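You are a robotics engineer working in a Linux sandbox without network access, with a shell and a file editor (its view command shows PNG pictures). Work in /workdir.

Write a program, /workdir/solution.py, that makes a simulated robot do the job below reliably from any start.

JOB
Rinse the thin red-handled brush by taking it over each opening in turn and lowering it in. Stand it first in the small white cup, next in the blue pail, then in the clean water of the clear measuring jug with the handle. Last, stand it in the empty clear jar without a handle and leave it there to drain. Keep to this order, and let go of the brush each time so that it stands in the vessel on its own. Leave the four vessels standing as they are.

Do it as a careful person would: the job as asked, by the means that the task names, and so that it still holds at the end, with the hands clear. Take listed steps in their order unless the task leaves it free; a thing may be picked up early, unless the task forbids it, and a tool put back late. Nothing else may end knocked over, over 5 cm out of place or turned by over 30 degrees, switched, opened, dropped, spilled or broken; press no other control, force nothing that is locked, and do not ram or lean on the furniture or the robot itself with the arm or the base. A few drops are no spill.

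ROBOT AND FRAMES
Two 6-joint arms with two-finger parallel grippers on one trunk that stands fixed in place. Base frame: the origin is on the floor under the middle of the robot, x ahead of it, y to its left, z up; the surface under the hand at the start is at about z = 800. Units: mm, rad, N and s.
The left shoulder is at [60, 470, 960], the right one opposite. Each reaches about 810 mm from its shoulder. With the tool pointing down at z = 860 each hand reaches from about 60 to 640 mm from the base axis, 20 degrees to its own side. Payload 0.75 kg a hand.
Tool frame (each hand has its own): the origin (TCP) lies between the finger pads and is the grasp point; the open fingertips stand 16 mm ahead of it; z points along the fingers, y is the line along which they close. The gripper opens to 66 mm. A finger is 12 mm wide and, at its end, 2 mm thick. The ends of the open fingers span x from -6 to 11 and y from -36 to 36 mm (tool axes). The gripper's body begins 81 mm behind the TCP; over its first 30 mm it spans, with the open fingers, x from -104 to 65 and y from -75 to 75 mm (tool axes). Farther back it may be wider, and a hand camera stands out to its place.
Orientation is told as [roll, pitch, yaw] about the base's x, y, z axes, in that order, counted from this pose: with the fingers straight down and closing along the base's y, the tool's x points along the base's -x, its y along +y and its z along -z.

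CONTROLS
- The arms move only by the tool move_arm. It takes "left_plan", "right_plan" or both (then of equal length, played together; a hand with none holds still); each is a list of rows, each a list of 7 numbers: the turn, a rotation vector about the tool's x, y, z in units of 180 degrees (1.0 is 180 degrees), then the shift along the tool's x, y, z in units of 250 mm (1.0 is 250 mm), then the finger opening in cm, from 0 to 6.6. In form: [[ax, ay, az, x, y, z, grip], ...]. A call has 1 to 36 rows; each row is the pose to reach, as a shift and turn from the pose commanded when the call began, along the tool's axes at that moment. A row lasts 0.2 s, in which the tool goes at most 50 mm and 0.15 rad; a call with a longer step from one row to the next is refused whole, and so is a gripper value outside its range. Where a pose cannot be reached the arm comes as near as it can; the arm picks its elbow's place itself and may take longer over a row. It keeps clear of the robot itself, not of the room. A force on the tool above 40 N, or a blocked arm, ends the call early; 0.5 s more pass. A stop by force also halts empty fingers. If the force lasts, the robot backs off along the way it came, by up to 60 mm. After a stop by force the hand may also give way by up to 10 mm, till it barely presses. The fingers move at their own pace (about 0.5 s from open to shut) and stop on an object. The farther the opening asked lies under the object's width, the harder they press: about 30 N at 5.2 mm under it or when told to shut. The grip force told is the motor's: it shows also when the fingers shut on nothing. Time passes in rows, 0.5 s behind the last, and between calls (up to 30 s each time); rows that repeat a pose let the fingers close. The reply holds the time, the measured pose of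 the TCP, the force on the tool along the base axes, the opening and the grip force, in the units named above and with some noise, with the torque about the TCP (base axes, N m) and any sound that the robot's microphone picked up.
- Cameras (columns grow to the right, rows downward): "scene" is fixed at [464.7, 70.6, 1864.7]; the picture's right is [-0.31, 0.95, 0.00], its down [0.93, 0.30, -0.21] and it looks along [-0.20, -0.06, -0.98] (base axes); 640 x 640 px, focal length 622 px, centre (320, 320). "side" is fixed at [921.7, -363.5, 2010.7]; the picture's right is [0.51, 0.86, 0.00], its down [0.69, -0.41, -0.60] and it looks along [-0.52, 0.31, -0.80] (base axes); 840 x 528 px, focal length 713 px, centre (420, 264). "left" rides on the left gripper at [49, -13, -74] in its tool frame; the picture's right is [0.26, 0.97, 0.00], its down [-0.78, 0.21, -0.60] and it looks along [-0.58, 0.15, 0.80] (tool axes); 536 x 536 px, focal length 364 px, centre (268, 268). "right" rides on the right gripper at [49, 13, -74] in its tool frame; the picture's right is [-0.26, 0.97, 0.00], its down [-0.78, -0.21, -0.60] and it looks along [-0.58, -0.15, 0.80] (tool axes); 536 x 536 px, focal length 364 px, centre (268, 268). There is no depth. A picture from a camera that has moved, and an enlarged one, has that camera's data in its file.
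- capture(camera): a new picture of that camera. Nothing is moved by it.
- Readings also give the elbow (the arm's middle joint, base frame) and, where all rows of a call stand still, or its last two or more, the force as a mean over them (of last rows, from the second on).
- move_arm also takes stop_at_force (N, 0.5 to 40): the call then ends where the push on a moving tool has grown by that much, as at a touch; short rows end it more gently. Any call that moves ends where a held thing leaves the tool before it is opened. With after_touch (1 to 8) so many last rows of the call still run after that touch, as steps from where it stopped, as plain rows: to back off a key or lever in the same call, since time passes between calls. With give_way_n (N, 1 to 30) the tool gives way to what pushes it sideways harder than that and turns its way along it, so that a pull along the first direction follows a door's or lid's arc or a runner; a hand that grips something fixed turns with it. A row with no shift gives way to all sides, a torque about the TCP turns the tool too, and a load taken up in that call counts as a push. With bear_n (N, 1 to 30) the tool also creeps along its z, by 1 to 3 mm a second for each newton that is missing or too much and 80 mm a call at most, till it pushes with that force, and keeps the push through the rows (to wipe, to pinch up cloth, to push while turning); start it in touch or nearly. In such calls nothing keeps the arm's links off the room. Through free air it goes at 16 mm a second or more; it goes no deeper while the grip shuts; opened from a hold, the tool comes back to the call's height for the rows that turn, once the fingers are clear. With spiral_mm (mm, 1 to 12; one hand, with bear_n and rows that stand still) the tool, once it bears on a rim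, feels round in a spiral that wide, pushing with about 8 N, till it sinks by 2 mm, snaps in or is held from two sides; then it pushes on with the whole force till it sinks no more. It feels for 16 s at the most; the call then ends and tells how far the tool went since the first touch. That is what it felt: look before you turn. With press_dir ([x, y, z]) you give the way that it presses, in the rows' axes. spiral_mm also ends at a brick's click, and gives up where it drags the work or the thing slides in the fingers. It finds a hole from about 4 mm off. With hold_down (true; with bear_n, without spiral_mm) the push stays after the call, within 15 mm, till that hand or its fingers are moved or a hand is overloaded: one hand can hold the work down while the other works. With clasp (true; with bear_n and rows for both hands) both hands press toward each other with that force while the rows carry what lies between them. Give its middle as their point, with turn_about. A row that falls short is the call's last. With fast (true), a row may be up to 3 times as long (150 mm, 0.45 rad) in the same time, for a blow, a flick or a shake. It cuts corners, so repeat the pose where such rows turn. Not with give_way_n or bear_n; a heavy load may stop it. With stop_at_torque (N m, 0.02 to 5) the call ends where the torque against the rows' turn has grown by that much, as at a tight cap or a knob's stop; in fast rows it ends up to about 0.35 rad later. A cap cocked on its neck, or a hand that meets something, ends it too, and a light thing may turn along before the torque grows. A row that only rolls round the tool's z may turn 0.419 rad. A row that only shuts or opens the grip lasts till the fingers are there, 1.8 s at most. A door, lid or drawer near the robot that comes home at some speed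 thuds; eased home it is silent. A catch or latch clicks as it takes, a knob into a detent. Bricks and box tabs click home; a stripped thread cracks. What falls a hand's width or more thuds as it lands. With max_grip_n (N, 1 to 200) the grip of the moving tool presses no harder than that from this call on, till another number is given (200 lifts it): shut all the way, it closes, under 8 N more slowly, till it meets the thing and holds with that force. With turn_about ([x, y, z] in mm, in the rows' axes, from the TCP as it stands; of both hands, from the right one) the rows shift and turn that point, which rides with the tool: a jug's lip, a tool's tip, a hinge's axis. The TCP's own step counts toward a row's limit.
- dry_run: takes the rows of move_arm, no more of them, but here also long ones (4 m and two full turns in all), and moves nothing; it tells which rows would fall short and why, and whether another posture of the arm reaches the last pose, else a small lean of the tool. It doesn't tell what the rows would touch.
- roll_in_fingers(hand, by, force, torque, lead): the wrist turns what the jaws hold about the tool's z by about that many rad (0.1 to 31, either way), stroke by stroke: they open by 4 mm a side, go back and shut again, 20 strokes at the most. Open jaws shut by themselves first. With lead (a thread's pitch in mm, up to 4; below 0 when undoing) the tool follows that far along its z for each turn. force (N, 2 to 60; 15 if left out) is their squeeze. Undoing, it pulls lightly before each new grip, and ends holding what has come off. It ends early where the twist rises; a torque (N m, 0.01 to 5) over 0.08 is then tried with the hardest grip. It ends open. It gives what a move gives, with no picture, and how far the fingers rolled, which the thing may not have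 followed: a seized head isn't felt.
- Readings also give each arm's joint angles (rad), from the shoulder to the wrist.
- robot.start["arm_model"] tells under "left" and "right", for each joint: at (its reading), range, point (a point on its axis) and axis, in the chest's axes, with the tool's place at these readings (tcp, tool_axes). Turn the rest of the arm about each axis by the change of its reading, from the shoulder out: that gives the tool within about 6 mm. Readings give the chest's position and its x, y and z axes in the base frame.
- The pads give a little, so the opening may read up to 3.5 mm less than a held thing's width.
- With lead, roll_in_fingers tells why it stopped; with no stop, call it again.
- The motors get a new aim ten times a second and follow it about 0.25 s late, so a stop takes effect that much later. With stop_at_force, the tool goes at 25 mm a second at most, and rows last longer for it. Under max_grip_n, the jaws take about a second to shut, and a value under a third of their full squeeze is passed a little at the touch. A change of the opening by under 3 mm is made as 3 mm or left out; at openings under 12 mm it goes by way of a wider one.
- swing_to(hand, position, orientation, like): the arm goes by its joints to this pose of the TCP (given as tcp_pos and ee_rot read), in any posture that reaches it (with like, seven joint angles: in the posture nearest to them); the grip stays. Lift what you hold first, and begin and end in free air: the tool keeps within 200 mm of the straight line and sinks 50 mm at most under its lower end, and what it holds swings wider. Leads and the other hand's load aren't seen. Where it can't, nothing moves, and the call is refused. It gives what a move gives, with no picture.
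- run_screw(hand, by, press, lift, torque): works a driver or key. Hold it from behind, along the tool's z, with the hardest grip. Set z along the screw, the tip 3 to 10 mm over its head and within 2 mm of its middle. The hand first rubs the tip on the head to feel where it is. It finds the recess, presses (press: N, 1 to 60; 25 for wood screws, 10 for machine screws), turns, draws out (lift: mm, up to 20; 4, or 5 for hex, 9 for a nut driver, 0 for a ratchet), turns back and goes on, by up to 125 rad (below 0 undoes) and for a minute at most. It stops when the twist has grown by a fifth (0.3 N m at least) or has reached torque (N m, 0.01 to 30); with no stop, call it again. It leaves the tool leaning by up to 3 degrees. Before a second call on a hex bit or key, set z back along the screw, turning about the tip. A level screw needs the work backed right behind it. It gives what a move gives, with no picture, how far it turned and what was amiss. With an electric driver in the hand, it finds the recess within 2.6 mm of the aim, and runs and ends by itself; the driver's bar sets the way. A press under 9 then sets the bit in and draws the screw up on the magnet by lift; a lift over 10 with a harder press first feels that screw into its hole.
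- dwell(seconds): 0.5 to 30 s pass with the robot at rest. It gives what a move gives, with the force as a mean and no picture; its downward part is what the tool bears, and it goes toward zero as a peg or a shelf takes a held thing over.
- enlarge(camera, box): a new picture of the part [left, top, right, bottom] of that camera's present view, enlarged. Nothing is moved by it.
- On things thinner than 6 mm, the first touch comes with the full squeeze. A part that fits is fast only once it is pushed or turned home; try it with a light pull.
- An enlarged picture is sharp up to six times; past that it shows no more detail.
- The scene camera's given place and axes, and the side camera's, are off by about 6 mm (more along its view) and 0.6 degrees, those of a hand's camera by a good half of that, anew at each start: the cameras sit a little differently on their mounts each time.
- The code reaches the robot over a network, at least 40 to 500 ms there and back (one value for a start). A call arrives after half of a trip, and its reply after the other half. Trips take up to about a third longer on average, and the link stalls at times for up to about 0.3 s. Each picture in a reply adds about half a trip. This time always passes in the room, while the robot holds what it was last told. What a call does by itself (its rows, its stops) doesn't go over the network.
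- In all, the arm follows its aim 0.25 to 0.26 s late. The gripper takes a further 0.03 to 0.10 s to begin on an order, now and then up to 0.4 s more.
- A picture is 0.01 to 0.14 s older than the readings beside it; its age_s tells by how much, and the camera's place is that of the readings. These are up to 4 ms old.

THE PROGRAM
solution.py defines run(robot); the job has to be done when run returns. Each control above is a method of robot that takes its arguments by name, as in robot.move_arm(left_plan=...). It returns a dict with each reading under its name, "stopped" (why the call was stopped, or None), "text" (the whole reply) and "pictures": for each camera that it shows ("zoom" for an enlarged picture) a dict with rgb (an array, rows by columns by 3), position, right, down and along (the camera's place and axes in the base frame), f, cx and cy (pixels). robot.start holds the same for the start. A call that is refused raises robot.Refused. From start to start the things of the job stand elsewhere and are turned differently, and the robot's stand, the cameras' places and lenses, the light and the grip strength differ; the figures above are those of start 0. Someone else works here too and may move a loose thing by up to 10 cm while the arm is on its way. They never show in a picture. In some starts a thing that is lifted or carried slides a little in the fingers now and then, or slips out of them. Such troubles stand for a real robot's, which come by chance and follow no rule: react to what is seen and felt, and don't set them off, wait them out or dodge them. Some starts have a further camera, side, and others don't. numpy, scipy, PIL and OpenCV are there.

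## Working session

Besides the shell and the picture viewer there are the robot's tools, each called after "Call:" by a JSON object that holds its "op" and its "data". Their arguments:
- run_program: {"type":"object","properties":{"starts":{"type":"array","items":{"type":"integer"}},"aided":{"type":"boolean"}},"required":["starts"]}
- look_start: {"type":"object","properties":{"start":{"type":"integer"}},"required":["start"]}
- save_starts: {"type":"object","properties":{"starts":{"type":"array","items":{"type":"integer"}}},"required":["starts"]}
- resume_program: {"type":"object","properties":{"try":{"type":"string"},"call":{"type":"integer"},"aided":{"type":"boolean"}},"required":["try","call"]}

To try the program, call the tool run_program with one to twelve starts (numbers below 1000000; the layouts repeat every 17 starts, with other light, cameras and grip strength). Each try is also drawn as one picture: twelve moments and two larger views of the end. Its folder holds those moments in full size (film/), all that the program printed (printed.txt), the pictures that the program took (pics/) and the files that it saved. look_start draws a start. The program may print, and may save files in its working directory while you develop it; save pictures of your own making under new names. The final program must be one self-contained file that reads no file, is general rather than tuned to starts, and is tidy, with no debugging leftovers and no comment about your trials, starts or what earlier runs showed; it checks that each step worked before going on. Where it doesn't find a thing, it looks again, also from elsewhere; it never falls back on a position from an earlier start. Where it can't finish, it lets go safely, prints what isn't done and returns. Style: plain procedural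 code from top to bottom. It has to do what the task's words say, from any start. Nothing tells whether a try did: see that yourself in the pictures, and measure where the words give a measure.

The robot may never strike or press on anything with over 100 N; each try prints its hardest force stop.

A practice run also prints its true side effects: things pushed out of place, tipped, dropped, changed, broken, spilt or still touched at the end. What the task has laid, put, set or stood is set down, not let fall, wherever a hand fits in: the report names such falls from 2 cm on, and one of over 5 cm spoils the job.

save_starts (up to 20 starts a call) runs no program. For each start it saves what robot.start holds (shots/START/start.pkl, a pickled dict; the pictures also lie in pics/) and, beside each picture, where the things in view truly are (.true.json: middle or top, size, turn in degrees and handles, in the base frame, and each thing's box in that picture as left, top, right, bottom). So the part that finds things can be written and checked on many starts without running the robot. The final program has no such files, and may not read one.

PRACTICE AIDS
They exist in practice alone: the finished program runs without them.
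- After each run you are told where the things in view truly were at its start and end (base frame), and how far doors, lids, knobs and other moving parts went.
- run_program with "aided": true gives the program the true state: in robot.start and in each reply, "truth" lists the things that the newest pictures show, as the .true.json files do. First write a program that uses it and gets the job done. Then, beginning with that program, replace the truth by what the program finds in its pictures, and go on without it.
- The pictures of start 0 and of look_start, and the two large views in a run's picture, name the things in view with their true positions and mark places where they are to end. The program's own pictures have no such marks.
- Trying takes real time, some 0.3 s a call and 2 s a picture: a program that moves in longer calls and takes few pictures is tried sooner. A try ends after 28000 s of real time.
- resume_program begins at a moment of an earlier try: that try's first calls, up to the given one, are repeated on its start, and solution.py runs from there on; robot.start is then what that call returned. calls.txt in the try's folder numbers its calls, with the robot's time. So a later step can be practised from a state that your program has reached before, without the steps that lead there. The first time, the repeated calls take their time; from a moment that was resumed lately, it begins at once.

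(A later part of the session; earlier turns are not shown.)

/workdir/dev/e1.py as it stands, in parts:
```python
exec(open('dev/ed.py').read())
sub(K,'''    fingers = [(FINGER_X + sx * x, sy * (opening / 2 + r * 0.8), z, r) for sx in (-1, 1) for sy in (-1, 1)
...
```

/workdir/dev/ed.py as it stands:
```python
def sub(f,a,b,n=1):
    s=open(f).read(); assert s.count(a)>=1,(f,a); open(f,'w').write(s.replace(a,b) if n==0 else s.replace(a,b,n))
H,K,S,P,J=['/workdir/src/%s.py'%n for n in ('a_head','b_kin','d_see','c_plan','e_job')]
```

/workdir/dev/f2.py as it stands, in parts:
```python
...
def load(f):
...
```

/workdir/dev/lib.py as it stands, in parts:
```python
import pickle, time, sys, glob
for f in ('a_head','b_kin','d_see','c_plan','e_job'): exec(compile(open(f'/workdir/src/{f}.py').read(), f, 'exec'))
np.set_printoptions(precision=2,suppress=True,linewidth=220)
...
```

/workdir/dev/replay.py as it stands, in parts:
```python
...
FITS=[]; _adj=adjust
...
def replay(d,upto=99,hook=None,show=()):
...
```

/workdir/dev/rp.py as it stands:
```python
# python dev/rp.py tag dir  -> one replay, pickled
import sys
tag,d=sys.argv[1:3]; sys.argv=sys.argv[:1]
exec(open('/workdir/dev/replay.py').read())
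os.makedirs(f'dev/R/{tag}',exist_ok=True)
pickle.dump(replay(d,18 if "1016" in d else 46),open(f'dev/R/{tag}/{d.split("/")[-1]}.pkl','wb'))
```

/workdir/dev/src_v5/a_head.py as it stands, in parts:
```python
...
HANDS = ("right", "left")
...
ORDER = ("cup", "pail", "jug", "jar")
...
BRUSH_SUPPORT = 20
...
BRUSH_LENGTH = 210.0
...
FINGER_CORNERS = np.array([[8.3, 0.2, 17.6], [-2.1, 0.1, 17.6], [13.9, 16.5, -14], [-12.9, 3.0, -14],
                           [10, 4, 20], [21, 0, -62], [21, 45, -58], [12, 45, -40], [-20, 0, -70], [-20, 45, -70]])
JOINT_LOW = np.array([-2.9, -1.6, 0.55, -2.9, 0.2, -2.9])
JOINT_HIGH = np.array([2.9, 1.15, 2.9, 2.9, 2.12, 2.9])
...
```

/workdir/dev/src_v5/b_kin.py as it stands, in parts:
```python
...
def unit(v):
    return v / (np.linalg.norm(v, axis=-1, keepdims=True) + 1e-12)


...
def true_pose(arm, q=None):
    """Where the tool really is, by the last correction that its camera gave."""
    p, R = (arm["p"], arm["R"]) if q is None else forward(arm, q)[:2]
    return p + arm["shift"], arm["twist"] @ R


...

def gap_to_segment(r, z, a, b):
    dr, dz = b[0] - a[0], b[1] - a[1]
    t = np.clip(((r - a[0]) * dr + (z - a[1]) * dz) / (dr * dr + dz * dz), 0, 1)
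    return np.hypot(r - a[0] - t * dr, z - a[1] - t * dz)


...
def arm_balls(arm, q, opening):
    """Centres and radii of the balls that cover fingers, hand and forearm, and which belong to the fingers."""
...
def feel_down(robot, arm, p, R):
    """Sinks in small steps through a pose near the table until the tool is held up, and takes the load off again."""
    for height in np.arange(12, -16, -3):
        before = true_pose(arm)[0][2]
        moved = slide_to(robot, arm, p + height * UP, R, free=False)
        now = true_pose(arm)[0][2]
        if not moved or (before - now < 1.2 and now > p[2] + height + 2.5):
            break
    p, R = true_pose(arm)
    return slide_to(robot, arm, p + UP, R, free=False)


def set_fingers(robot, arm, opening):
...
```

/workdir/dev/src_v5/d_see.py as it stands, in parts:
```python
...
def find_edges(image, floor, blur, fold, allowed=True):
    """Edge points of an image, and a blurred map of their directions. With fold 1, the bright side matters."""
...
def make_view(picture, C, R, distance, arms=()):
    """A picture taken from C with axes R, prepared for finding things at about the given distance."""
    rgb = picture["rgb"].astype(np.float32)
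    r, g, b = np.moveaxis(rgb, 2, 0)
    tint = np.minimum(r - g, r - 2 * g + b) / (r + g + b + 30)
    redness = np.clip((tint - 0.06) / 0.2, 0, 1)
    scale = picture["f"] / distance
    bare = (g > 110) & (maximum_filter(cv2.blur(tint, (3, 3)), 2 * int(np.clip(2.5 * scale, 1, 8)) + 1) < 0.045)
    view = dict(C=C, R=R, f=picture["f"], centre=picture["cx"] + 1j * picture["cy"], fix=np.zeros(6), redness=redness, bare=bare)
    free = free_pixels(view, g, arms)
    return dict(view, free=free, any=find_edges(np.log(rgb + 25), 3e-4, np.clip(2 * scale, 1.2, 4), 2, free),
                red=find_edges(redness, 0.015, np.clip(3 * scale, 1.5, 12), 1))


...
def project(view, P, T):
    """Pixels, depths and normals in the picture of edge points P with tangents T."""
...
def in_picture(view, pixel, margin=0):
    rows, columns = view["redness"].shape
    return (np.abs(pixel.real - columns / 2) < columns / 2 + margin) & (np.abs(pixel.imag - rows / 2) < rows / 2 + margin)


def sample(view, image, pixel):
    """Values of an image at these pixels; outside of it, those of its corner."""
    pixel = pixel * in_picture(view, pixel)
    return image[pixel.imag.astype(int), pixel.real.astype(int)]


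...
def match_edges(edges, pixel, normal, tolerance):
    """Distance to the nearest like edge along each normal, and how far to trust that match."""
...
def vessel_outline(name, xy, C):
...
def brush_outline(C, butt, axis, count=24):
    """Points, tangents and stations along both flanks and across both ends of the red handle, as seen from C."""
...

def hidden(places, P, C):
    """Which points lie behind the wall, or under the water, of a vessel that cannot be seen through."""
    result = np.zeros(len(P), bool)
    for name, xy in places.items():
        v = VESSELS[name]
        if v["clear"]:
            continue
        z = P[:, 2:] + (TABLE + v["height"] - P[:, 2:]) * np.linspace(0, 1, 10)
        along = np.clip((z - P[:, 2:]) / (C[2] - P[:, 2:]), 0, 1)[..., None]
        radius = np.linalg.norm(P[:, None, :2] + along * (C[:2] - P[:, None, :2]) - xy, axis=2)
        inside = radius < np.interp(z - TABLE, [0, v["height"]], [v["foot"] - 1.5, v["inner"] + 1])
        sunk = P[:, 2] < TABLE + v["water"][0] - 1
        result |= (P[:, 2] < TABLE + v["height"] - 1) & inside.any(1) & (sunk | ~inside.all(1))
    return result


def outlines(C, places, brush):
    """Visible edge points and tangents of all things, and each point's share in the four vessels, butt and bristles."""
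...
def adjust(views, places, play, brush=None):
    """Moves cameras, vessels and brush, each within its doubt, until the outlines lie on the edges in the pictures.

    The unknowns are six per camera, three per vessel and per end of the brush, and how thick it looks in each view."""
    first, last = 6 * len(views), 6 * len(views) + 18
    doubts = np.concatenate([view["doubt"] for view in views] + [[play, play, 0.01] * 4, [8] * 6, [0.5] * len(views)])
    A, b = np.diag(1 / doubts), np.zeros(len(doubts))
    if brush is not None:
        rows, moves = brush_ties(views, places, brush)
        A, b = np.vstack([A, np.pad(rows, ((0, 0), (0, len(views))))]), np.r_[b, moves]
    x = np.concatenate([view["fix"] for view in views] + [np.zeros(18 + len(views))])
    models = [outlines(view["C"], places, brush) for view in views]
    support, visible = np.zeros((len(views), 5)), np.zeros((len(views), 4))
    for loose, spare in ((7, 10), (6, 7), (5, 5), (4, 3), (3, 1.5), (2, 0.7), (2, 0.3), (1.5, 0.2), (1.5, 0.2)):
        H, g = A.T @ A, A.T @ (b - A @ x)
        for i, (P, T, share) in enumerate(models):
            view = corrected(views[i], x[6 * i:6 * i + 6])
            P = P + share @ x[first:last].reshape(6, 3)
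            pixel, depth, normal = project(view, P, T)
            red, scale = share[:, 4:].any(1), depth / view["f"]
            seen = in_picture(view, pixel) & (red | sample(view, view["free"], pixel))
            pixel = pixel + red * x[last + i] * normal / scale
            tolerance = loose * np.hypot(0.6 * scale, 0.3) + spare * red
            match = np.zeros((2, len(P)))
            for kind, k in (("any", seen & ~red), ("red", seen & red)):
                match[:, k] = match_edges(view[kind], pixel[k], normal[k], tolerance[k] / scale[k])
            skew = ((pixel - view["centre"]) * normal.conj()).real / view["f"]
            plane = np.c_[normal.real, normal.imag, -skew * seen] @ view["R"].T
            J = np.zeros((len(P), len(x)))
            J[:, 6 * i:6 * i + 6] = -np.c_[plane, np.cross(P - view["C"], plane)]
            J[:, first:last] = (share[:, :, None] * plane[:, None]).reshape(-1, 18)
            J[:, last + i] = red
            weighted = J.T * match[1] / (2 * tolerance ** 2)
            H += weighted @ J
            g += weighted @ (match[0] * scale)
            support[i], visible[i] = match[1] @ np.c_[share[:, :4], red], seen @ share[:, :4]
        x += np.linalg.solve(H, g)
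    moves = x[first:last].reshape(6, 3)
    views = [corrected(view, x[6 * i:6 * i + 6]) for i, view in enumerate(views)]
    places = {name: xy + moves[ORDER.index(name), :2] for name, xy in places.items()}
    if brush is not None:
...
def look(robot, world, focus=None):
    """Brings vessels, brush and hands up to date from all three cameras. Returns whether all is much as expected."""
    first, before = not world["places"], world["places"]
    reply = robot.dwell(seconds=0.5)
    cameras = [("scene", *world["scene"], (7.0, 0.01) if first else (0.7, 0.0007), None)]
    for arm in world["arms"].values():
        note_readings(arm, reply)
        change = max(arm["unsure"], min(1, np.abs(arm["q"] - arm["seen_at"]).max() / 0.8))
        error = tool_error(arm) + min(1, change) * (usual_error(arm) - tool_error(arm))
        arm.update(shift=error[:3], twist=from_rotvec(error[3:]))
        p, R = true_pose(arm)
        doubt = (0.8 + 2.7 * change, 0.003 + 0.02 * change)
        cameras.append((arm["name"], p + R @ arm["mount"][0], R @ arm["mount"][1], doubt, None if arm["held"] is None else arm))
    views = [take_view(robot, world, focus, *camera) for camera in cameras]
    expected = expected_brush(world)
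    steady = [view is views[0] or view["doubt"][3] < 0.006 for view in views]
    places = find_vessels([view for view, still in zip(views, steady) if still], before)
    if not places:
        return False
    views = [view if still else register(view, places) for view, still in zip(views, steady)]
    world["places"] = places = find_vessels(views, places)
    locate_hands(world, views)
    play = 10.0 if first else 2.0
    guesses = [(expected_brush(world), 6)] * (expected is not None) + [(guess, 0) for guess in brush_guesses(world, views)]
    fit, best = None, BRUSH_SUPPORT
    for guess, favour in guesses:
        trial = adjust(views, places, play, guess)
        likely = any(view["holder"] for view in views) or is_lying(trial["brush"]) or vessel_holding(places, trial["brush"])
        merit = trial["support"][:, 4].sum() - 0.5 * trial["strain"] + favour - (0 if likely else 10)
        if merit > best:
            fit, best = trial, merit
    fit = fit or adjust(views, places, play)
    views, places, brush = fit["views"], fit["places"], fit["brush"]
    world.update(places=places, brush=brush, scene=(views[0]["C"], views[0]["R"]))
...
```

```bash
cd /workdir; cat dev/replay.py; cat dev/rs.py; ls dev/R; grep -n "holder\|outlines(" src/*.py dev/foot.py dev/lib.py dev/stress.py
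```

```text
# chained replay of recorded looks:  python dev/replay.py tag dir...
import sys,os
os.environ['OMP_NUM_THREADS']=os.environ['OPENBLAS_NUM_THREADS']='1'
exec(open('/workdir/dev/lib.py').read())
cv2.setNumThreads(1)
import copy
class Fake:
    def __init__(s,lens): s.start=dict(pictures=lens)
    def load(s,L):
        s.L=L; s.pics=[dict(p,rgb=cv2.imdecode(p['rgb'],1)) for p in L['pics']]; s.i=0
    def dwell(s,seconds): return s.L['reply']
    def capture(s,camera,box=None):
        p=s.pics[('scene','right','left').index(camera)]; return dict(pictures={camera:p,'zoom':p})
    enlarge=capture
FITS=[]; _adj=adjust
def adjust(views,*a,**k):
    r=_adj(views,*a,**k)
    if len(views)>1: FITS.append(r)
    return r
def replay(d,upto=99,hook=None,show=()):
    out=[]; world=None
    for n in range(1,upto+1):
        f=f'{d}/look{n:02d}.pkl'
        if not os.path.exists(f): break
        L=pickle.load(open(f,'rb')); w0=L['world']
        if world is None:
            world=copy.deepcopy(w0); rb=Fake(None); rb.load(L); rb.start['pictures']=dict(zip(('scene','right','left'),rb.pics))
            for a in world['arms'].values(): a.update(errors=[],unsure=2.8,seen_at=np.zeros(6))
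        rb.load(L)
        for h,a in world['arms'].items():
            b=w0['arms'][h]
            if b['held'] is None and a['held'] is not None:
                a['held']=None
                v=vessel_holding(world['places'],world['brush']) if world['brush'] else None
                if v: world['brush']=leaning_brush(world['places'],v,lean_of(world['brush'][1])[0],VESSELS[v]['corner'])
            elif b['held'] is not None and a['held'] is None: a['held']=b['held']
            a['opening']=b['opening']
        if hook: hook(n,world,rb,L)
        before=copy.deepcopy(world); FITS.clear(); t0=time.process_time()
        ok=look(rb,world,L['focus']); t0=time.process_time()-t0
        tr=list(L['truth'].values()); tb,tx=truebrush(tr),truexy(tr); br=world['brush']
        r=dict(d=d,n=n,ok=ok,t=t0,found=br is not None,held=None,focus=L['focus'] is not None)
        fit=[f for f in FITS if f['places'] is world['places']][0]; r['sup']=fit['support']; r['strain']=fit['strain']; r['vis']=fit['visible'].sum(1); r['visv']=fit['visible']; r['doubt']=[v['doubt'][3] for v in fit['views']]; r['hold']=[v['holder'] is not None for v in fit['views']]; r['ev']={k:vessel_scores(fit['views'],k,xy[None])[0] for k,xy in world['places'].items()}
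        if tb is not None and tx:
            v=min(tx,key=lambda v:np.linalg.norm(tx[v]-tip_of(tb)[:2])); g=np.r_[world['places'].get(v,tx[v])-tx[v],0]; r['v']=v
            r['g']={v:world['places'][v]-tx[v] for v in tx if v in world['places']}
            err=lambda b:np.r_[b[0]-tb[0]-g,tip_of(b)-tip_of(tb)-g]
            if br is not None: r['err']=err(br)
            r['alts']=[(round(f['support'][:,4].sum()),round(np.abs(err(f['brush'])).max()),round(f['strain'])) for f in FITS if f['brush'] is not None]
        for h,a in world['arms'].items():
            if a['held'] is not None: r['held']=np.r_[a['held'][0]-before['arms'][h]['held'][0],tip_of(a['held'])-tip_of(before['arms'][h]['held'])]
        r['fix']=np.array([v['fix'][:6] for v in fit['views']])*[1,1,1,57,57,57]
        out.append(r)
        if n in show:
            cv2.imwrite(f'/workdir/dev/show{list(show).index(n)}.png',np.hstack([cv2.resize(draw(p['rgb'],v,fit['places'],fit['brush']),(536,536),interpolation=cv2.INTER_AREA) for p,v in zip(rb.pics,fit['views'])])[...,::-1])
    return out
def line(r):
    np.set_printoptions(precision=1)
    return '%s %2d %s %s err %s held %s sup %s ves %s vis %s alts %s'%(r['d'][5:],r['n'],r['ok'],r.get('v'),r.get('err'),r['held'],r['sup'][:,4].round().astype(int),r['sup'][:,:4].sum(1).round().astype(int),r['vis'].astype(int),r.get('alts'))
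if __name__=='__main__' and len(sys.argv)>2:
    from multiprocessing import Pool
    with Pool(2) as p: R=sum(p.map(replay,sys.argv[2:],1),[])
    pickle.dump(R,open(f'/workdir/dev/R_{sys.argv[1]}.pkl','wb'))
    E=np.array([r['err'] for r in R if 'err' in r]); m=np.maximum(np.linalg.norm(E[:,:3],axis=1),np.linalg.norm(E[:,3:],axis=1))
    print(len(R),'notfound',sum(not r['found'] for r in R),'notok',sum(not r['ok'] for r in R),'rms',np.sqrt((E**2).mean(0)),'mean',E.mean(0),'pct',np.percentile(m,[50,75,90,97,100]),'t %.1f'%np.mean([r['t'] for r in R]))
    for r in R:
        if not r['found'] or ('err' in r and np.abs(r['err']).max()>6) or (not r['ok'] and r['n']>1): print(' '.join(line(r).split()))
import sys
tag=sys.argv[1]; quiet=len(sys.argv)>2; sys.argv=sys.argv[:1]
exec(open('/workdir/dev/replay.py').read())
R=sum([pickle.load(open(f,'rb')) for f in sorted(glob.glob(f'dev/R/{tag}/*.pkl'))],[])
E=np.array([r['err'] for r in R if 'err' in r]); m=np.maximum(np.linalg.norm(E[:,:3],axis=1),np.linalg.norm(E[:,3:],axis=1))
print(len(R),'notfound',sum(not r['found'] for r in R),'notok',sum(not r['ok'] for r in R),'rms',np.sqrt((E**2).mean(0)),'mean',E.mean(0),'pct',np.percentile(m,[50,75,90,97,99,100]),'t %.1f'%np.mean([r['t'] for r in R]))
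V=np.array([(r['sup'][i,:4].sum(),r['vis'][i],r['doubt'][i],np.linalg.norm(r['fix'][i,:3]),np.linalg.norm(r['fix'][i,3:])) for r in R for i in (1,2) if r['n']>1])
k=V[:,1]>60; print('share pct',np.percentile(V[k,0]/V[k,1],[0,1,3,10,25,50,90]),'n',k.sum(),'of',len(k))
k=(V[:,0]>40)&(V[:,2]>.02); print('fix',k.sum(),np.percentile(V[k,3],[50,90,99,100]),np.percentile(V[k,4],[50,90,99,100]))
for r in R if not quiet else ():
    if not r['found'] or ('err' in r and np.abs(r['err']).max()>7) or (not r['ok'] and r['n']>1): print(' '.join(line(r).split()))
a
b
c
evid_2000.pkl
evid_2001.pkl
evid_2002.pkl
evid_2003.pkl
evid_2004.pkl
evid_2005.pkl
evid_2006.pkl
evid_2007.pkl
evid_2008.pkl
evid_2009.pkl
evid_2010.pkl
evid_2011.pkl
g1
g2
src/d_see.py:168:def outlines(C, places, brush):
src/d_see.py:196:    holders = [i for i, view in enumerate(views) if view["holder"] is not None]
src/d_see.py:199:    if holders:
src/d_see.py:200:        view = views[holders[0]]
src/d_see.py:202:            for direction, doubt in zip((view["R"] @ view["holder"]["mount"][1].T).T, doubts):
src/d_see.py:204:                tie(station, direction, -carried @ view["fix"], doubt, 6 * holders[0], carried)
src/d_see.py:233:    models = [outlines(view["C"], places, brush) for view in views]
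src/d_see.py:286:    P, T, _ = outlines(view["C"], places, None)
src/d_see.py:416:def take_view(robot, world, focus, camera, C, R, doubt, holder):
src/d_see.py:429:    return dict(make_view(picture, C, R, distance, world["arms"].values()), doubt=np.repeat(doubt, 3), holder=holder)
src/d_see.py:471:        likely = any(view["holder"] for view in views) or is_lying(trial["brush"]) or vessel_holding(places, trial["brush"])
dev/foot.py:68:        im=np.ascontiguousarray(pic['rgb']).copy(); P,T,sh=outlines(v['C'],places,brush)
dev/lib.py:23:    im=np.ascontiguousarray(rgb).copy(); P,T,sh=outlines(view['C'],places,brush)
```

```bash
cd /workdir; sed -i "s#open(f'/workdir/src/{f}.py')#open(__import__('os').environ.get('SRC','/workdir/src')+f'/{f}.py')#" dev/lib.py
sed -i "s/r\['hold'\]=\[v\['holder'\] is not None for v in fit\['views'\]\]; //" dev/replay.py
cat > dev/e2.py <<'E'
exec(open('dev/ed.py').read())
sub(H,'''JOINT_LOW =''','''FINGER_END = np.array([[7.9, 0.1, 17.6], [7.9, 1.4, 17.6], [-1.5, 0.1, 17.6], [-1.5, 1.4, 17.6],
                       [14.2, 3.7, -14], [14.2, 15.5, -14], [-13.5, 3.7, -14], [-13.5, 15.5, -14]])
JOINT_LOW =''')
sub(K,'''def gap_to_segment(''','''def on_fingers(arm, points):
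    """Where points of a finger, told from the middle of its pad, are on each of the two fingers."""
    p, R = true_pose(arm)
    return [p + ((points + [0, arm["width"] / 2, 0]) * [1, side, 1]) @ R.T for side in (-1, 1)]


def gap_to_segment(''')
sub(S,'''        p, R = true_pose(arm)
        shapes = [p + ((FINGER_CORNERS + [0, arm["width"] / 2, 0]) * [1, side, 1]) @ R.T for side in (-1, 1)]
        if np.linalg.norm(p - view["C"]) > 120:
''','''        shapes = on_fingers(arm, FINGER_CORNERS)
        if np.linalg.norm(true_pose(arm)[0] - view["C"]) > 120:
''')
sub(S,'''                red=find_edges(redness, 0.015, np.clip(3 * scale, 1.5, 12), 1))''',
'''                red=find_edges(redness, 0.015, np.clip(3 * scale, 1.5, 12), 1), dark=find_edges(-np.log(r + 25), 3e-4, 1, 1))''')
sub(S,'''def hidden(places, P, C):''','''def finger_outline(C, arm):
    """Points and tangents round the ends of an arm's fingers as seen from C, where the hand itself does not hide them."""
    points, flanks = [np.zeros((0, 6))], []
    for corners in on_fingers(arm, FINGER_END):
        planes = unit(np.cross(corners - C, corners[:, None] - C))
        outer = ((planes @ (corners - C).T) < 1e-6).all(2) & ~np.eye(8, dtype=bool)
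        flanks.append(planes[outer])
        for a, b in np.argwhere(outer):
            length = np.linalg.norm(np.cross(corners[b] - corners[a], unit(corners[a] - C)))
            t = np.arange(1.2, length - 1 if min(a, b) < 4 else 0, 2.5)[:, None] / length
            points.append(np.c_[corners[a] + t * (corners[b] - corners[a]), 0 * t + unit(corners[b] - corners[a])])
    P, T = np.split(np.vstack(points), 2, axis=1)
    centres, radii, fingers = arm_balls(arm, arm["q"], arm["width"])
    offsets, sight = centres[~fingers] - P[:, None], unit(C - P)[:, None]
    misses = np.linalg.norm(offsets - sight * np.maximum(0, (offsets * sight).sum(2, keepdims=True)), axis=2)
    clear = (misses > 0.9 * radii[~fingers]).all(1)
    for planes in flanks:
        clear &= ((P - C) @ planes.T > -0.01).any(1)
    return P[clear], T[clear]


def hidden(places, P, C):''')
sub(S,'''def outlines(C, places, brush):
    """Visible edge points and tangents of all things, and each point's share in the four vessels, butt and bristles."""
    parts = []
    for name, xy in places.items():
        P, T = vessel_outline(name, xy, C)
        parts.append((P, T, np.tile(np.eye(6)[ORDER.index(name)], (len(P), 1))))
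    if brush is not None:
        P, T, s = brush_outline(C, *brush)
        parts.append((P, T, np.c_[np.zeros((len(s), 4)), 1 - s / BRUSH_LENGTH, s / BRUSH_LENGTH]))
''','''def outlines(C, places, brush, arms=()):
    """Visible edge points and tangents of all things, and each point's share in the vessels, butt, bristles and hands."""
    parts, things = [], np.eye(8)
    for name, xy in places.items():
        P, T = vessel_outline(name, xy, C)
        parts.append((P, T, np.tile(things[ORDER.index(name)], (len(P), 1))))
    if brush is not None:
        P, T, s = brush_outline(C, *brush)
        parts.append((P, T, np.c_[1 - s / BRUSH_LENGTH, s / BRUSH_LENGTH] @ things[4:6]))
    for arm in arms:
        P, T = finger_outline(C, arm)
        parts.append((P, T, np.tile(things[6 + HANDS.index(arm["name"])], (len(P), 1))))
''')
sub(S,'''    holders = [i for i, view in enumerate(views) if view["holder"] is not None]
''','''    holders = [i for i, view in enumerate(views) if view["arm"] and view["arm"]["held"] is not None]
''')
sub(S,'''view["holder"]["mount"]''','''view["arm"]["mount"]''')
sub(S,'''    The unknowns are six per camera, three per vessel and per end of the brush, and how thick it looks in each view."""''',
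'''    The unknowns are six per camera, three per vessel and per end of the brush, and how thick it looks in each view.
    The fingers of a hand, which the other cameras see, move with the hand's own camera."""''')
sub(S,'''    models = [outlines(view["C"], places, brush) for view in views]
''','''    start, carry = x.copy(), np.vstack([np.eye(18, len(x), first), np.zeros((6, len(x)))])
    for i, view in enumerate(views[1:], 1):
        carry[15 + 3 * i:18 + 3 * i, 6 * i:6 * i + 6] = np.c_[np.eye(3), np.cross(true_pose(view["arm"])[0] - view["C"], np.eye(3))]
    models = [outlines(view["C"], places, brush, [other["arm"] for other in views[1:] if other is not view]) for view in views]
''')
sub(S,'''            P = P + share @ x[first:last].reshape(6, 3)
''','''            P = P + share @ (carry @ (x - start)).reshape(8, 3)
''')
sub(S,'''            red, scale = share[:, 4:].any(1), depth / view["f"]
            seen = in_picture(view, pixel) & (red | sample(view, view["free"], pixel))
''','''            red, dark, scale = share[:, 4:6].any(1), share[:, 6:].any(1), depth / view["f"]
            seen = in_picture(view, pixel) & (red | dark | sample(view, view["free"], pixel))
''')
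sub(S,'''+ spare * red
''','''+ spare * (red + 0.3 * dark)
''')
sub(S,'''(("any", seen & ~red), ("red", seen & red))''','''(("any", seen & ~red & ~dark), ("red", seen & red), ("dark", seen & dark))''')
sub(S,'''            J = np.zeros((len(P), len(x)))
            J[:, 6 * i:6 * i + 6] = -np.c_[plane, np.cross(P - view["C"], plane)]
            J[:, first:last] = (share[:, :, None] * plane[:, None]).reshape(-1, 18)
''','''            J = (share[:, :, None] * plane[:, None]).reshape(-1, 24) @ carry
            J[:, 6 * i:6 * i + 6] = -np.c_[plane, np.cross(P - view["C"], plane)]
''')
sub(S,'camera, C, R, doubt, holder):','camera, C, R, doubt):')
sub(S,'''doubt=np.repeat(doubt, 3), holder=holder)''','''doubt=np.repeat(doubt, 3), arm=world["arms"].get(camera))''')
sub(S,'''(0.7, 0.0007), None)]''','''(0.7, 0.0007))]''')
sub(S,''', doubt, None if arm["held"] is None else arm))''',''', doubt))''')
sub(S,'''    fit, best = None, BRUSH_SUPPORT
''','''    holding = any(arm["held"] is not None for arm in world["arms"].values())
    fit, best = None, BRUSH_SUPPORT
''')
sub(S,'''likely = any(view["holder"] for view in views) or''','''likely = holding or''')
E
python dev/e2.py; cat > dev/f4.py <<'E'
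exec(open('dev/f2.py').read())
for f in ('015_start3007_20','015_start3007_23','011_start2000_12','015_start3004_04'):
    d=load(f'dev/F/{f}.pkl'); x=pickle.load(open('dev/f3.pkl','rb'))[1][f]; d['arm']['shift']=d['arm']['shift']+x
    for v in d['V']:
        P,T=finger_outline(v['C'],d['arm']); px,dep,n=project(v,P,T)
        print(f,len(P),[match_edges(v['dark'],px,s*n,v['f']/dep)[1].sum().round() if len(P) else 0 for s in(1,-1)])
E
python dev/f4.py
```

```text
015_start3007_20 47 [np.float64(22.0), np.float64(3.0)]
015_start3007_20 46 [np.float64(34.0), np.float64(1.0)]
015_start3007_23 13 [np.float64(4.0), np.float64(0.0)]
015_start3007_23 32 [np.float64(25.0), np.float64(1.0)]
011_start2000_12 41 [np.float64(37.0), np.float64(1.0)]
011_start2000_12 52 [np.float64(41.0), np.float64(0.0)]
015_start3004_04 0 [0, 0]
015_start3004_04 52 [np.float64(46.0), np.float64(0.0)]
```

```bash
cd /workdir; ls -d runs/010_start10{12,13,14,15,17,18,19,20,21,22} runs/015_start3007 runs/015_start3011 > dev/set.txt; (cat dev/set.txt | xargs -P2 -n1 python dev/rp.py new; cat dev/set.txt | SRC=/workdir/dev/src_v5 xargs -P2 -n1 python dev/rp.py old; echo finished) > dev/rp.log 2>&1; cat dev/rp.log; python dev/rs.py new; python dev/rs.py old
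```

```text
Still running in the background as job /tmp/bash_jobs.1000/c1a5829de4c2 (pid 7610).
```

```bash
cd /workdir; cat dev/rp.log; ls dev/R/new dev/R/old; python dev/rs.py new | cut -c1-260
```

```text
dev/R/new:
010_start1012.pkl
010_start1013.pkl
010_start1014.pkl
010_start1015.pkl
010_start1017.pkl
010_start1018.pkl
010_start1019.pkl
010_start1020.pkl
010_start1021.pkl
010_start1022.pkl
015_start3007.pkl
015_start3011.pkl

dev/R/old:
010_start1012.pkl
010_start1013.pkl
010_start1014.pkl
010_start1015.pkl
010_start1017.pkl
010_start1018.pkl
010_start1019.pkl
010_start1020.pkl
010_start1021.pkl
010_start1022.pkl
015_start3007.pkl
404 notfound 0 notok 16 rms [1.26 1.68 2.04 1.49 2.22 1.38] mean [-0.07  0.11 -1.12  0.61 -0.11 -0.12] pct [ 2.64  3.53  4.35  6.87 10.79 16.59] t 3.0
share pct [0.12 0.24 0.29 0.32 0.35 0.38 0.48] n 691 of 784
fix 81 [2.4  4.81 7.45 8.01] [0.5  0.98 2.05 2.32]
010_start1013 9 False cup err [ 1.3 2.2 3.2 1.5 -10.2 -3.9] held [ -2.1 -0.3 14.2 -0.4 -0. -12.3] sup [36 18 17] ves [ 78 20 144] vis [109 43 320] alts [(50, 17, 7), (71, 10, 2)]
010_start1013 10 False cup err [ 1.9 -0.6 10.9 4.5 -15.9 0.9] held [-7. -0. 14.9 -8.5 0.1 -9.9] sup [39 9 16] ves [ 75 14 137] vis [113 47 304] alts [(53, 20, 6), (64, 16, 2)]
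010_start1017 33 False jar err [-2.3 -1.7 -1.8 -0. 2.7 0.3] held None sup [44 0 27] ves [244 206 130] vis [438 610 314] alts [(65, 3, 9), (23, 439, 4), (70, 3, 5), (65, 2, 5), (24, 582, 5)]
010_start1018 21 False pail err [ 6.4 -1.9 2.9 -2.4 0.4 -7.3] held [ -3.7 0.8 -5.6 23. -3.6 -27.9] sup [33 4 13] ves [480 293 0] vis [819 762 0] alts [(4, 25, 5), (49, 7, 8)]
010_start1018 31 True jar err [ 2.6 6.8 -2.9 -1.9 11.2 -1.5] held [-1.3 0.1 0.3 -2.3 0.2 1.8] sup [ 0 39 22] ves [210 293 14] vis [352 741 63] alts [(61, 11, 7), (60, 12, 8)]
010_start1020 23 True jar err [ 3.2 -5.8 -0.9 -2.2 14.9 1.2] held [ 0. 0.3 -0. -0.4 -0.6 0.3] sup [ 0 40 33] ves [499 339 61] vis [969 863 218] alts [(73, 15, 3), (76, 8, 3)]
010_start1021 5 True pail err [-0.5 10.2 -0.2 1. 10.2 -0.5] held [ 0.1 -0.3 -1. 0.3 -0.2 -0.2] sup [15 20 12] ves [176 5 123] vis [256 8 275] alts [(47, 10, 1), (47, 13, 2)]
010_start1022 7 True cup err [ 6. -3.2 6. 1.9 -0.3 8.6] held [-0.6 0. 0.5 -0.1 0.1 -2.2] sup [18 25 23] ves [160 0 185] vis [204 0 455] alts [(66, 9, 5), (66, 11, 6)]
010_start1022 8 True cup err [ 6. -2.2 5.1 1.7 -0.8 7.4] held [ 1.5 0.3 1. 1.9 -0.2 -1.9] sup [18 25 20] ves [149 0 194] vis [193 18 475] alts [(63, 7, 4), (60, 11, 6)]
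```

```bash
cd /workdir; sleep 30; cat dev/rp.log; python dev/rs.py old | cut -c1-260; python - <<'E'
import pickle,numpy as np
np.set_printoptions(precision=1,suppress=True,linewidth=200)
for t in ('old','new'):
  for run,ns in (('010_start1013',range(4,11)),('015_start3011',range(4,11)),('015_start3007',range(18,24))):
    for r in pickle.load(open(f'dev/R/{t}/{run}.pkl','rb')):
        if r['n'] in ns: print(t,run,r['n'],r['ok'],'held',r['held'],'err',r.get('err'),r['sup'][:,4].round(),'strain %.0f'%r['strain'],r['fix'][1 if r['n']<15 else 2])
E
```

```text
finished
404 notfound 0 notok 16 rms [1.4  1.98 2.39 1.51 2.2  1.7 ] mean [-0.23  0.26 -1.57  0.57 -0.13 -0.43] pct [ 3.05  4.03  5.37  7.95 10.12 15.23] t 2.5
share pct [0.07 0.27 0.3  0.32 0.35 0.38 0.48] n 690 of 784
fix 81 [2.75 4.92 6.53 7.37] [0.66 1.19 1.84 2.25]
010_start1012 6 True cup err [ 0.5 0.3 0.6 1.2 -7.7 -2.2] held [ 0.1 0.9 2.6 0.7 0.1 -1.7] sup [36 30 42] ves [ 56 0 138] vis [ 95 0 319] alts [(109, 8, 5), (99, 9, 4)]
010_start1013 9 False cup err [ 2.7 -2.8 0.3 0.9 -8.7 -2.7] held [ -1.7 -0.4 14.6 -0.7 -0.1 -11.7] sup [38 20 18] ves [ 74 17 144] vis [112 44 322] alts [(60, 15, 9), (77, 9, 4)]
010_start1013 10 False cup err [ 0.8 -3.2 -0.6 1.3 -10.2 -5.2] held [ 2.3 -0.2 14.7 -0. -0. -11.9] sup [38 13 20] ves [ 70 14 135] vis [117 48 303] alts [(53, 17, 7), (71, 10, 3)]
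010_start1013 11 True cup err [ 1.4 1.1 4.4 1.9 -9.2 -0.4] held [ 0.5 0.7 1. 0.3 -0.6 -0.1] sup [41 21 22] ves [ 79 0 154] vis [128 0 363] alts [(84, 9, 4), (86, 3, 7)]
010_start1015 6 True cup err [ 1.2 -2.8 -8.1 -3.1 5.1 -6.1] held [ 1.6 -0.4 5.3 2.8 0.6 -4.1] sup [20 35 19] ves [167 0 185] vis [270 0 414] alts [(68, 7, 4), (74, 8, 4)]
010_start1015 7 True cup err [ 0.5 -1.6 -11.3 -5.1 4.1 -9.3] held [-0.1 -0.2 -0. -0.1 0.2 0.1] sup [20 33 14] ves [118 9 170] vis [206 53 345] alts [(66, 11, 3), (66, 11, 3)]
010_start1015 9 True cup err [-0.8 1.2 -7. -0.5 0.2 -7.2] held [-0.7 -0.1 0.8 -0.7 -0. -0.1] sup [24 28 20] ves [105 28 166] vis [181 88 343] alts [(72, 7, 3), (72, 7, 3)]
010_start1017 33 False jar err [-1.7 -2.2 -2.6 0.2 2.9 -0.2] held None sup [42 0 22] ves [242 209 146] vis [437 610 315] alts [(58, 6, 7), (22, 440, 4), (64, 3, 3), (64, 3, 3), (24, 583, 5)]
010_start1018 21 False pail err [-0.9 -0.8 -0.2 -2.5 0.1 -2.2] held [ -3. 0.5 -6.2 19.2 -2.8 -24.2] sup [33 20 12] ves [480 296 0] vis [819 762 0] alts [(7, 22, 3), (64, 3, 9)]
010_start1019 30 True jar err [ 0.5 2.8 -7.8 1.9 -0.2 -6.8] held [0.2 0.4 2.7 0.5 0.9 2.7] sup [10 35 35] ves [207 371 172] vis [373 944 466] alts [(80, 8, 8), (81, 9, 7)]
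010_start1019 31 True jar err [ 0.3 3.3 -8.3 1.7 -3.2 -6.2] held [-0.3 -0. 0.6 0.4 0.3 0.4] sup [12 35 40] ves [219 365 174] vis [366 944 415] alts [(87, 8, 2), (87, 8, 2)]
010_start1020 22 True jug err [ 2.8 9.6 -3. 2. 5. -3.9] held [ 1.1 -0.3 -0.1 3.5 -0.4 -1.9] sup [ 0 32 30] ves [146 217 106] vis [283 682 284] alts [(62, 10, 3), (61, 12, 4)]
010_start1020 23 True jar err [ 3. 5.2 -0.5 0.4 15.2 0.3] held [-0.4 0.4 -0.3 -1.1 -1.3 0.3] sup [ 0 40 29] ves [501 343 69] vis [969 860 217] alts [(68, 15, 3), (70, 11, 2)]
old 010_start1013 4 True held None err [ 0.9 -0.6 -0.3 -0.6 -0.6 -0.3] [16. 48. 33.] strain 4 [ 1.6 -0.2 -1.6  0.2 -0.4 -0.6]
old 010_start1013 5 True held [ 1.7  0.7  1.   2.2 -0.4 -1.6] err [ 1.8 -0.8 -0.9 -0.3 -0.6  1.8] [ 9. 43. 20.] strain 5 [ 1.1  0.6 -2.4  0.7  0.4  0.3]
old 010_start1013 6 True held [-0.2  0.1  2.7  0.1 -0.3  1.1] err [ 0.9  3.7  2.1 -1.2  1.5  1.6] [35. 33. 14.] strain 5 [ 0.1  2.2 -3.2  0.4  0.2  0.3]
old 010_start1013 7 True held [-0.4 -0.2  0.4 -0.5 -0.1  1. ] err [ 1.7  1.4 -0.7 -1.1  2.2  0.4] [31. 34. 21.] strain 3 [-0.4  0.8 -2.7  0.4 -0.  -0.2]
old 010_start1013 8 True held [-1.1  0.2  6.2  0.3 -0.2 -5.1] err [ 2.1 -0.5 -0.8 -0.  -0.9 -0.4] [34. 33. 26.] strain 4 [-0.4  0.6 -2.3  0.7  0.1 -0.1]
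old 010_start1013 9 False held [ -1.7  -0.4  14.6  -0.7  -0.1 -11.7] err [ 2.7 -2.8  0.3  0.9 -8.7 -2.7] [38. 20. 18.] strain 4 [-0.1 -0.3 -3.6  0.4  0.3 -0.2]
old 010_start1013 10 False held [  2.3  -0.2  14.7  -0.   -0.  -11.9] err [  0.8  -3.2  -0.6   1.3 -10.2  -5.2] [38. 13. 20.] strain 3 [-0.3  0.1 -3.3  0.5  0.1 -0.2]
old 015_start3011 4 True held None err None [27. 49. 37.] strain 3 [-2.   0.9  0.2  0.4  0.4  0.3]
old 015_start3011 5 True held [-2.3  0.2  2.  -2.5 -0.5  2.8] err None [24. 51. 24.] strain 4 [-0.6 -0.7 -0.7  0.1  0.1 -0.2]
old 015_start3011 6 True held [-0.5  0.6  0.4  0.2  0.  -3.9] err None [29. 32. 36.] strain 5 [-0.9  1.7  0.8  0.2  0.2  0.3]
old 015_start3011 7 True held [-0.1  0.4 -0.   0.3 -0.1 -2.6] err None [29. 34. 31.] strain 3 [-0.9  0.6  0.   0.1  0.   0. ]
old 015_start3011 8 True held [-0.9  0.2  6.6  0.8  0.1 -9.3] err None [30. 26. 28.] strain 6 [-0.4  0.3 -2.4  0.4  1.2  0. ]
old 015_start3011 9 True held [ 0.1  0.2  7.8  0.5  0.2 -9.7] err None [28. 26. 32.] strain 4 [-0.1  0.2 -2.9  0.2  0.5 -0.1]
old 015_start3011 10 True held None err None [42. 35. 36.] strain 6 [-2.8  1.3 -2.3  0.2  0.7  0.5]
old 015_start3007 18 True held None err None [34. 14. 16.] strain 9 [-0.4  0.7  0.3 -0.1  0.1 -0. ]
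old 015_start3007 19 True held None err None [41. 18.  7.] strain 6 [ 2.3 -1.1  2.4 -0.1 -1.6 -0.2]
old 015_start3007 20 True held None err None [40. 14.  6.] strain 6 [ 0.6 -0.7  0.5 -0.2 -0.3 -0.1]
old 015_start3007 21 True held [ 3.9  0.8 -2.3  8.5  2.8 -3.6] err None [37. 28. 30.] strain 13 [-1.5 -0.8 -1.6  0.  -0.4  0.3]
old 015_start3007 22 True held [ 1.5 -0.1 -1.   4.3 -3.  -1.8] err None [32. 33. 33.] strain 9 [-2.3 -3.9  0.7  0.3 -0.1  0.1]
old 015_start3007 23 True held [ 0.7 -0.1 -1.4  0.1  0.6 -1.2] err None [30. 34. 36.] strain 6 [ 2.1 -1.6 -0.2  0.4 -0.2 -0.2]
new 010_start1013 4 True held None err [ 0.9 -0.6 -0.4 -0.3 -0.6 -0.3] [16. 49. 34.] strain 4 [ 1.7  1.9  0.6 -0.4 -0.3 -0.5]
new 010_start1013 5 True held [ 1.6  0.6  1.4  2.  -0.5 -1.2] err [ 1.8 -0.6 -0.  -0.2 -0.4  1.5] [ 8. 42. 20.] strain 4 [1.  0.5 1.5 0.7 0.2 0.2]
new 010_start1013 6 True held [ 0.3  0.2  1.6  0.6  0.1 -0.9] err [ 0.1  3.2  1.7 -0.9 -0.4  0.2] [35. 31. 17.] strain 3 [ 0.4  0.1 -1.3 -0.2 -0.5 -0.2]
new 010_start1013 7 True held [-0.2  0.1 -0.1 -0.1 -0.1 -0.4] err [ 1.4  1.1 -0.1 -0.4  0.7  0.2] [32. 33. 25.] strain 3 [ 0.3 -0.9 -1.1  0.  -0.7 -0.3]
new 010_start1013 8 True held [-0.9  0.8  1.6 -0.3 -0.6 -2.7] err [ 1.   2.9  0.6  1.1 -3.4 -2.4] [29. 29. 22.] strain 5 [ 0.2 -0.1 -1.4  0.6  0.  -0.1]
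new 010_start1013 9 False held [ -2.1  -0.3  14.2  -0.4  -0.  -12.3] err [  1.3   2.2   3.2   1.5 -10.2  -3.9] [36. 18. 17.] strain 2 [ 0.1 -0.  -2.  -0.1  0.  -0.2]
new 010_start1013 10 False held [-7.  -0.  14.9 -8.5  0.1 -9.9] err [  1.9  -0.6  10.9   4.5 -15.9   0.9] [39.  9. 16.] strain 2 [-0.3  0.  -1.3 -0.1  0.1 -0.1]
new 015_start3011 4 True held None err None [28. 49. 36.] strain 3 [-2.5  0.  -0.5  0.4  0.4  0.2]
new 015_start3011 5 True held [-2.6  0.2  2.1 -2.6 -0.4  2. ] err None [21. 52. 24.] strain 4 [-1.7 -0.3 -0.3  0.2  0.  -0.3]
new 015_start3011 6 True held [-0.3  0.1  0.4  0.3  0.2 -2.8] err None [29. 33. 39.] strain 5 [-3.5  1.1  0.3  0.2  0.3  0.2]
new 015_start3011 7 True held [-0.1  0.   0.1  0.2  0.2 -2.4] err None [29. 34. 30.] strain 3 [-2.6  0.8  0.3 -0.1  0.1  0. ]
new 015_start3011 8 True held [ -0.7   0.3  10.3   1.3   0.  -10.2] err None [29. 29. 33.] strain 9 [-3.1  0.5 -3.3  0.4  0.8 -0.3]
new 015_start3011 9 True held [-0.2  0.1  7.2 -0.  -0.1 -7.8] err None [29. 28. 35.] strain 7 [-2.7  0.4 -3.3  0.2  0.5 -0.2]
new 015_start3011 10 True held None err None [39. 34. 29.] strain 9 [-5.1  1.2 -1.1  0.2  0.4  0.3]
new 015_start3007 18 True held None err None [34. 15. 15.] strain 8 [-0.4  0.5  0.1 -0.1  0.1 -0. ]
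new 015_start3007 19 True held None err None [42. 21. 10.] strain 8 [ 2.4 -2.4  3.6 -0.2 -1.6  0.2]
new 015_start3007 20 True held None err None [40. 18. 10.] strain 8 [ 0.7 -0.9  0.7 -0.2 -0.2 -0.2]
new 015_start3007 21 True held [ 5.5  0.5 -4.   8.1  2.4 -4.7] err None [33. 10. 28.] strain 15 [ 0.1  0.5  0.1 -0.  -0.   0.1]
new 015_start3007 22 True held [ 2.6 -0.5 -3.3  5.5 -2.4 -4.2] err None [36. 31. 31.] strain 10 [ 1.1 -2.   1.4  0.5  0.3 -0.4]
new 015_start3007 23 True held [ 0.4 -0.1 -1.  -0.1  0.1 -0.9] err None [31. 33. 35.] strain 5 [ 2.7  0.3 -0.4 -0.1  0.1  0.1]
```

```bash
cd /workdir; cat > dev/f5.py <<'E'
import sys
args=sys.argv[1:]; sys.argv=sys.argv[:1]
exec(open('/workdir/dev/replay.py').read())
def resid(views,places,arm):
    l=true_pose(arm)[1]@unit(np.array([3,0,15])-arm['mount'][0]); Pi=np.linalg.inv(1.5**2*np.eye(3)+25*np.outer(l,l)); x=np.zeros(3)
    M=[(v,*finger_outline(v['C'],arm)) for v in views if v['arm'] is not arm]
    for tol in (6,5,4,3,2,1.5,1.2,1,.8,.8):
        H,b=Pi.copy(),-Pi@x; sup=[]
        for v,P,T in M:
            if not len(P): sup.append((0,0)); continue
            px,dep,n=project(v,P+x,T); ok=in_picture(v,px)&~hidden(places,P,v['C']); sc=dep/v['f']; m=match_edges(v['dark'],px,n,tol/sc)*[sc,ok]
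            plane=np.c_[n.real,n.imag,-((px-v['centre'])*n.conj()).real/v['f']]@v['R'].T; w=m[1]/(2*tol**2)
            H+=(plane.T*w)@plane; b+=(plane.T*w)@m[0]; sup.append((int(m[1].sum()),int(ok.sum())))
        x=x+np.linalg.solve(H,b)
    return x@true_pose(arm)[1],sup
_lk=look; N=[0]
def look(rb,world,focus=None):
    ok=_lk(rb,world,focus); N[0]+=1
    if focus:
        fit=[f for f in FITS if f['places'] is world['places']][0]; arm=min(world['arms'].values(),key=lambda a:np.linalg.norm(a['p']-world['brush'][0]))
        x,sup=resid(fit['views'],world['places'],arm); RES.append(np.linalg.norm(x))
        if np.linalg.norm(x)>2.5: print(N[0],ok,x,sup,fit['support'][:,4].round(),'strain %.0f'%fit['strain'],flush=True)
    return ok
for d in args:
    RES=[]; N[0]=0; replay(d,24); print(d,np.percentile(RES,[50,90,100]))
E
rm -rf /tmp/va /tmp/vb; cp -r src /tmp/va; sed -i 's/spare \* (red + 0.3 \* dark)/spare * (red + 0.6 * dark)/; s/weighted = J.T \* match\[1\] \/ (2 \* tolerance \*\* 2)/weighted = J.T * match[1] * (1 + 4 * dark) \/ (2 * tolerance ** 2)/' /tmp/va/d_see.py; diff src/d_see.py /tmp/va/d_see.py
(timeout 500 python dev/f5.py runs/015_start3007 runs/011_start2007 runs/011_start2008 > /tmp/a.txt 2>&1 & SRC=/tmp/va timeout 500 python dev/f5.py runs/015_start3007 runs/011_start2007 runs/011_start2008 > /tmp/b.txt 2>&1; wait); cat /tmp/a.txt; echo; cat /tmp/b.txt
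```

```text
271c271
<             tolerance = loose * np.hypot(0.6 * scale, 0.3) + spare * (red + 0.3 * dark)
---
>             tolerance = loose * np.hypot(0.6 * scale, 0.3) + spare * (red + 0.6 * dark)
280c280
<             weighted = J.T * match[1] / (2 * tolerance ** 2)
---
>             weighted = J.T * match[1] * (1 + 4 * dark) / (2 * tolerance ** 2)
19 True [-3.23 -1.35  6.36] [(35, 51), (34, 47)] [42. 21. 10.] strain 8
20 True [-2.82  0.34  6.47] [(27, 47), (28, 46)] [40. 18. 10.] strain 8
21 True [-1.72  0.68  4.45] [(18, 51), (23, 30)] [33. 10. 28.] strain 15
runs/015_start3007 [0.37 5.05 7.26]
runs/011_start2007 [0.34 0.78 1.01]
3 True [ 1.16 -4.33  0.34] [(13, 18), (42, 53)] [27. 18. 32.] strain 4
runs/011_start2008 [0.62 1.71 4.49]

runs/015_start3007 [0.15 0.51 1.57]
runs/011_start2007 [0.14 0.36 0.46]
runs/011_start2008 [0.24 0.46 0.99]
```

```bash
cd /workdir; ls; ls dev; cat mk.sh; wc -l src/*.py; diff src/d_see.py /tmp/va/d_see.py
```

```text
dev
mk.sh
pics
runs
shots
solution.py
src
start0
003_start0.png
003_start3.png
003_start8.png
F
R
R_base.pkl
R_v2.pkl
a.png
b.png
base.py
brief.py
clean.py
cmp0.py
e1.py
e2.py
ed.py
err.pkl
ev.py
evid.py
evid.txt
f1.py
f2.py
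f3.pkl
f3.py
f4.py
f5.py
fit0.py
foot.py
g1.log
g1.py
g2.log
g2.py
h1.py
h2.py
h3.py
handerr.pkl
held_up.py
j1.py
j2.py
jd.pkl
kin0.py
lib.py
ls.py
m1.py
m2.py
moved.py
moved.txt
nudge.py
o1.txt
o2.txt
p1.py
p2.py
p3.py
p4.py
p5.py
pinch.py
prof.py
prof2.py
r1
replay.py
rp.log
rp.py
rs.py
rs_a.txt
rs_b.txt
runs.txt
s1.py
s2.py
scan.py
scenes0.png
scenes12.png
scenes6.png
set.txt
sheet.py
show.py
show0.png
show1.png
show2.png
src_v1
src_v2
src_v3
src_v4
src_v5
stands.py
stress.py
t.png
t1.py
t2.py
t3.py
t4.py
t5.py
t6.py
v3.py
v4.py
widths.py
cd /workdir
cat src/a_head.py src/b_kin.py src/d_see.py src/c_plan.py src/e_job.py > dev/clean.py
if [ "$1" = clean ]; then cp dev/clean.py solution.py; else cat dev/clean.py dev/foot.py > solution.py; fi
if [ "$1" = drop ] || [ "$1" = shove ]; then sed "s/'MODE'/'$1'/" dev/stress.py >> solution.py; fi
python -m pyflakes dev/clean.py 2>/dev/null; wc -l solution.py
   50 src/a_head.py
  298 src/b_kin.py
  126 src/c_plan.py
  528 src/d_see.py
  156 src/e_job.py
 1158 total
271c271
<             tolerance = loose * np.hypot(0.6 * scale, 0.3) + spare * (red + 0.3 * dark)
---
>             tolerance = loose * np.hypot(0.6 * scale, 0.3) + spare * (red + 0.6 * dark)
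280c280
<             weighted = J.T * match[1] / (2 * tolerance ** 2)
---
>             weighted = J.T * match[1] * (1 + 4 * dark) / (2 * tolerance ** 2)
```

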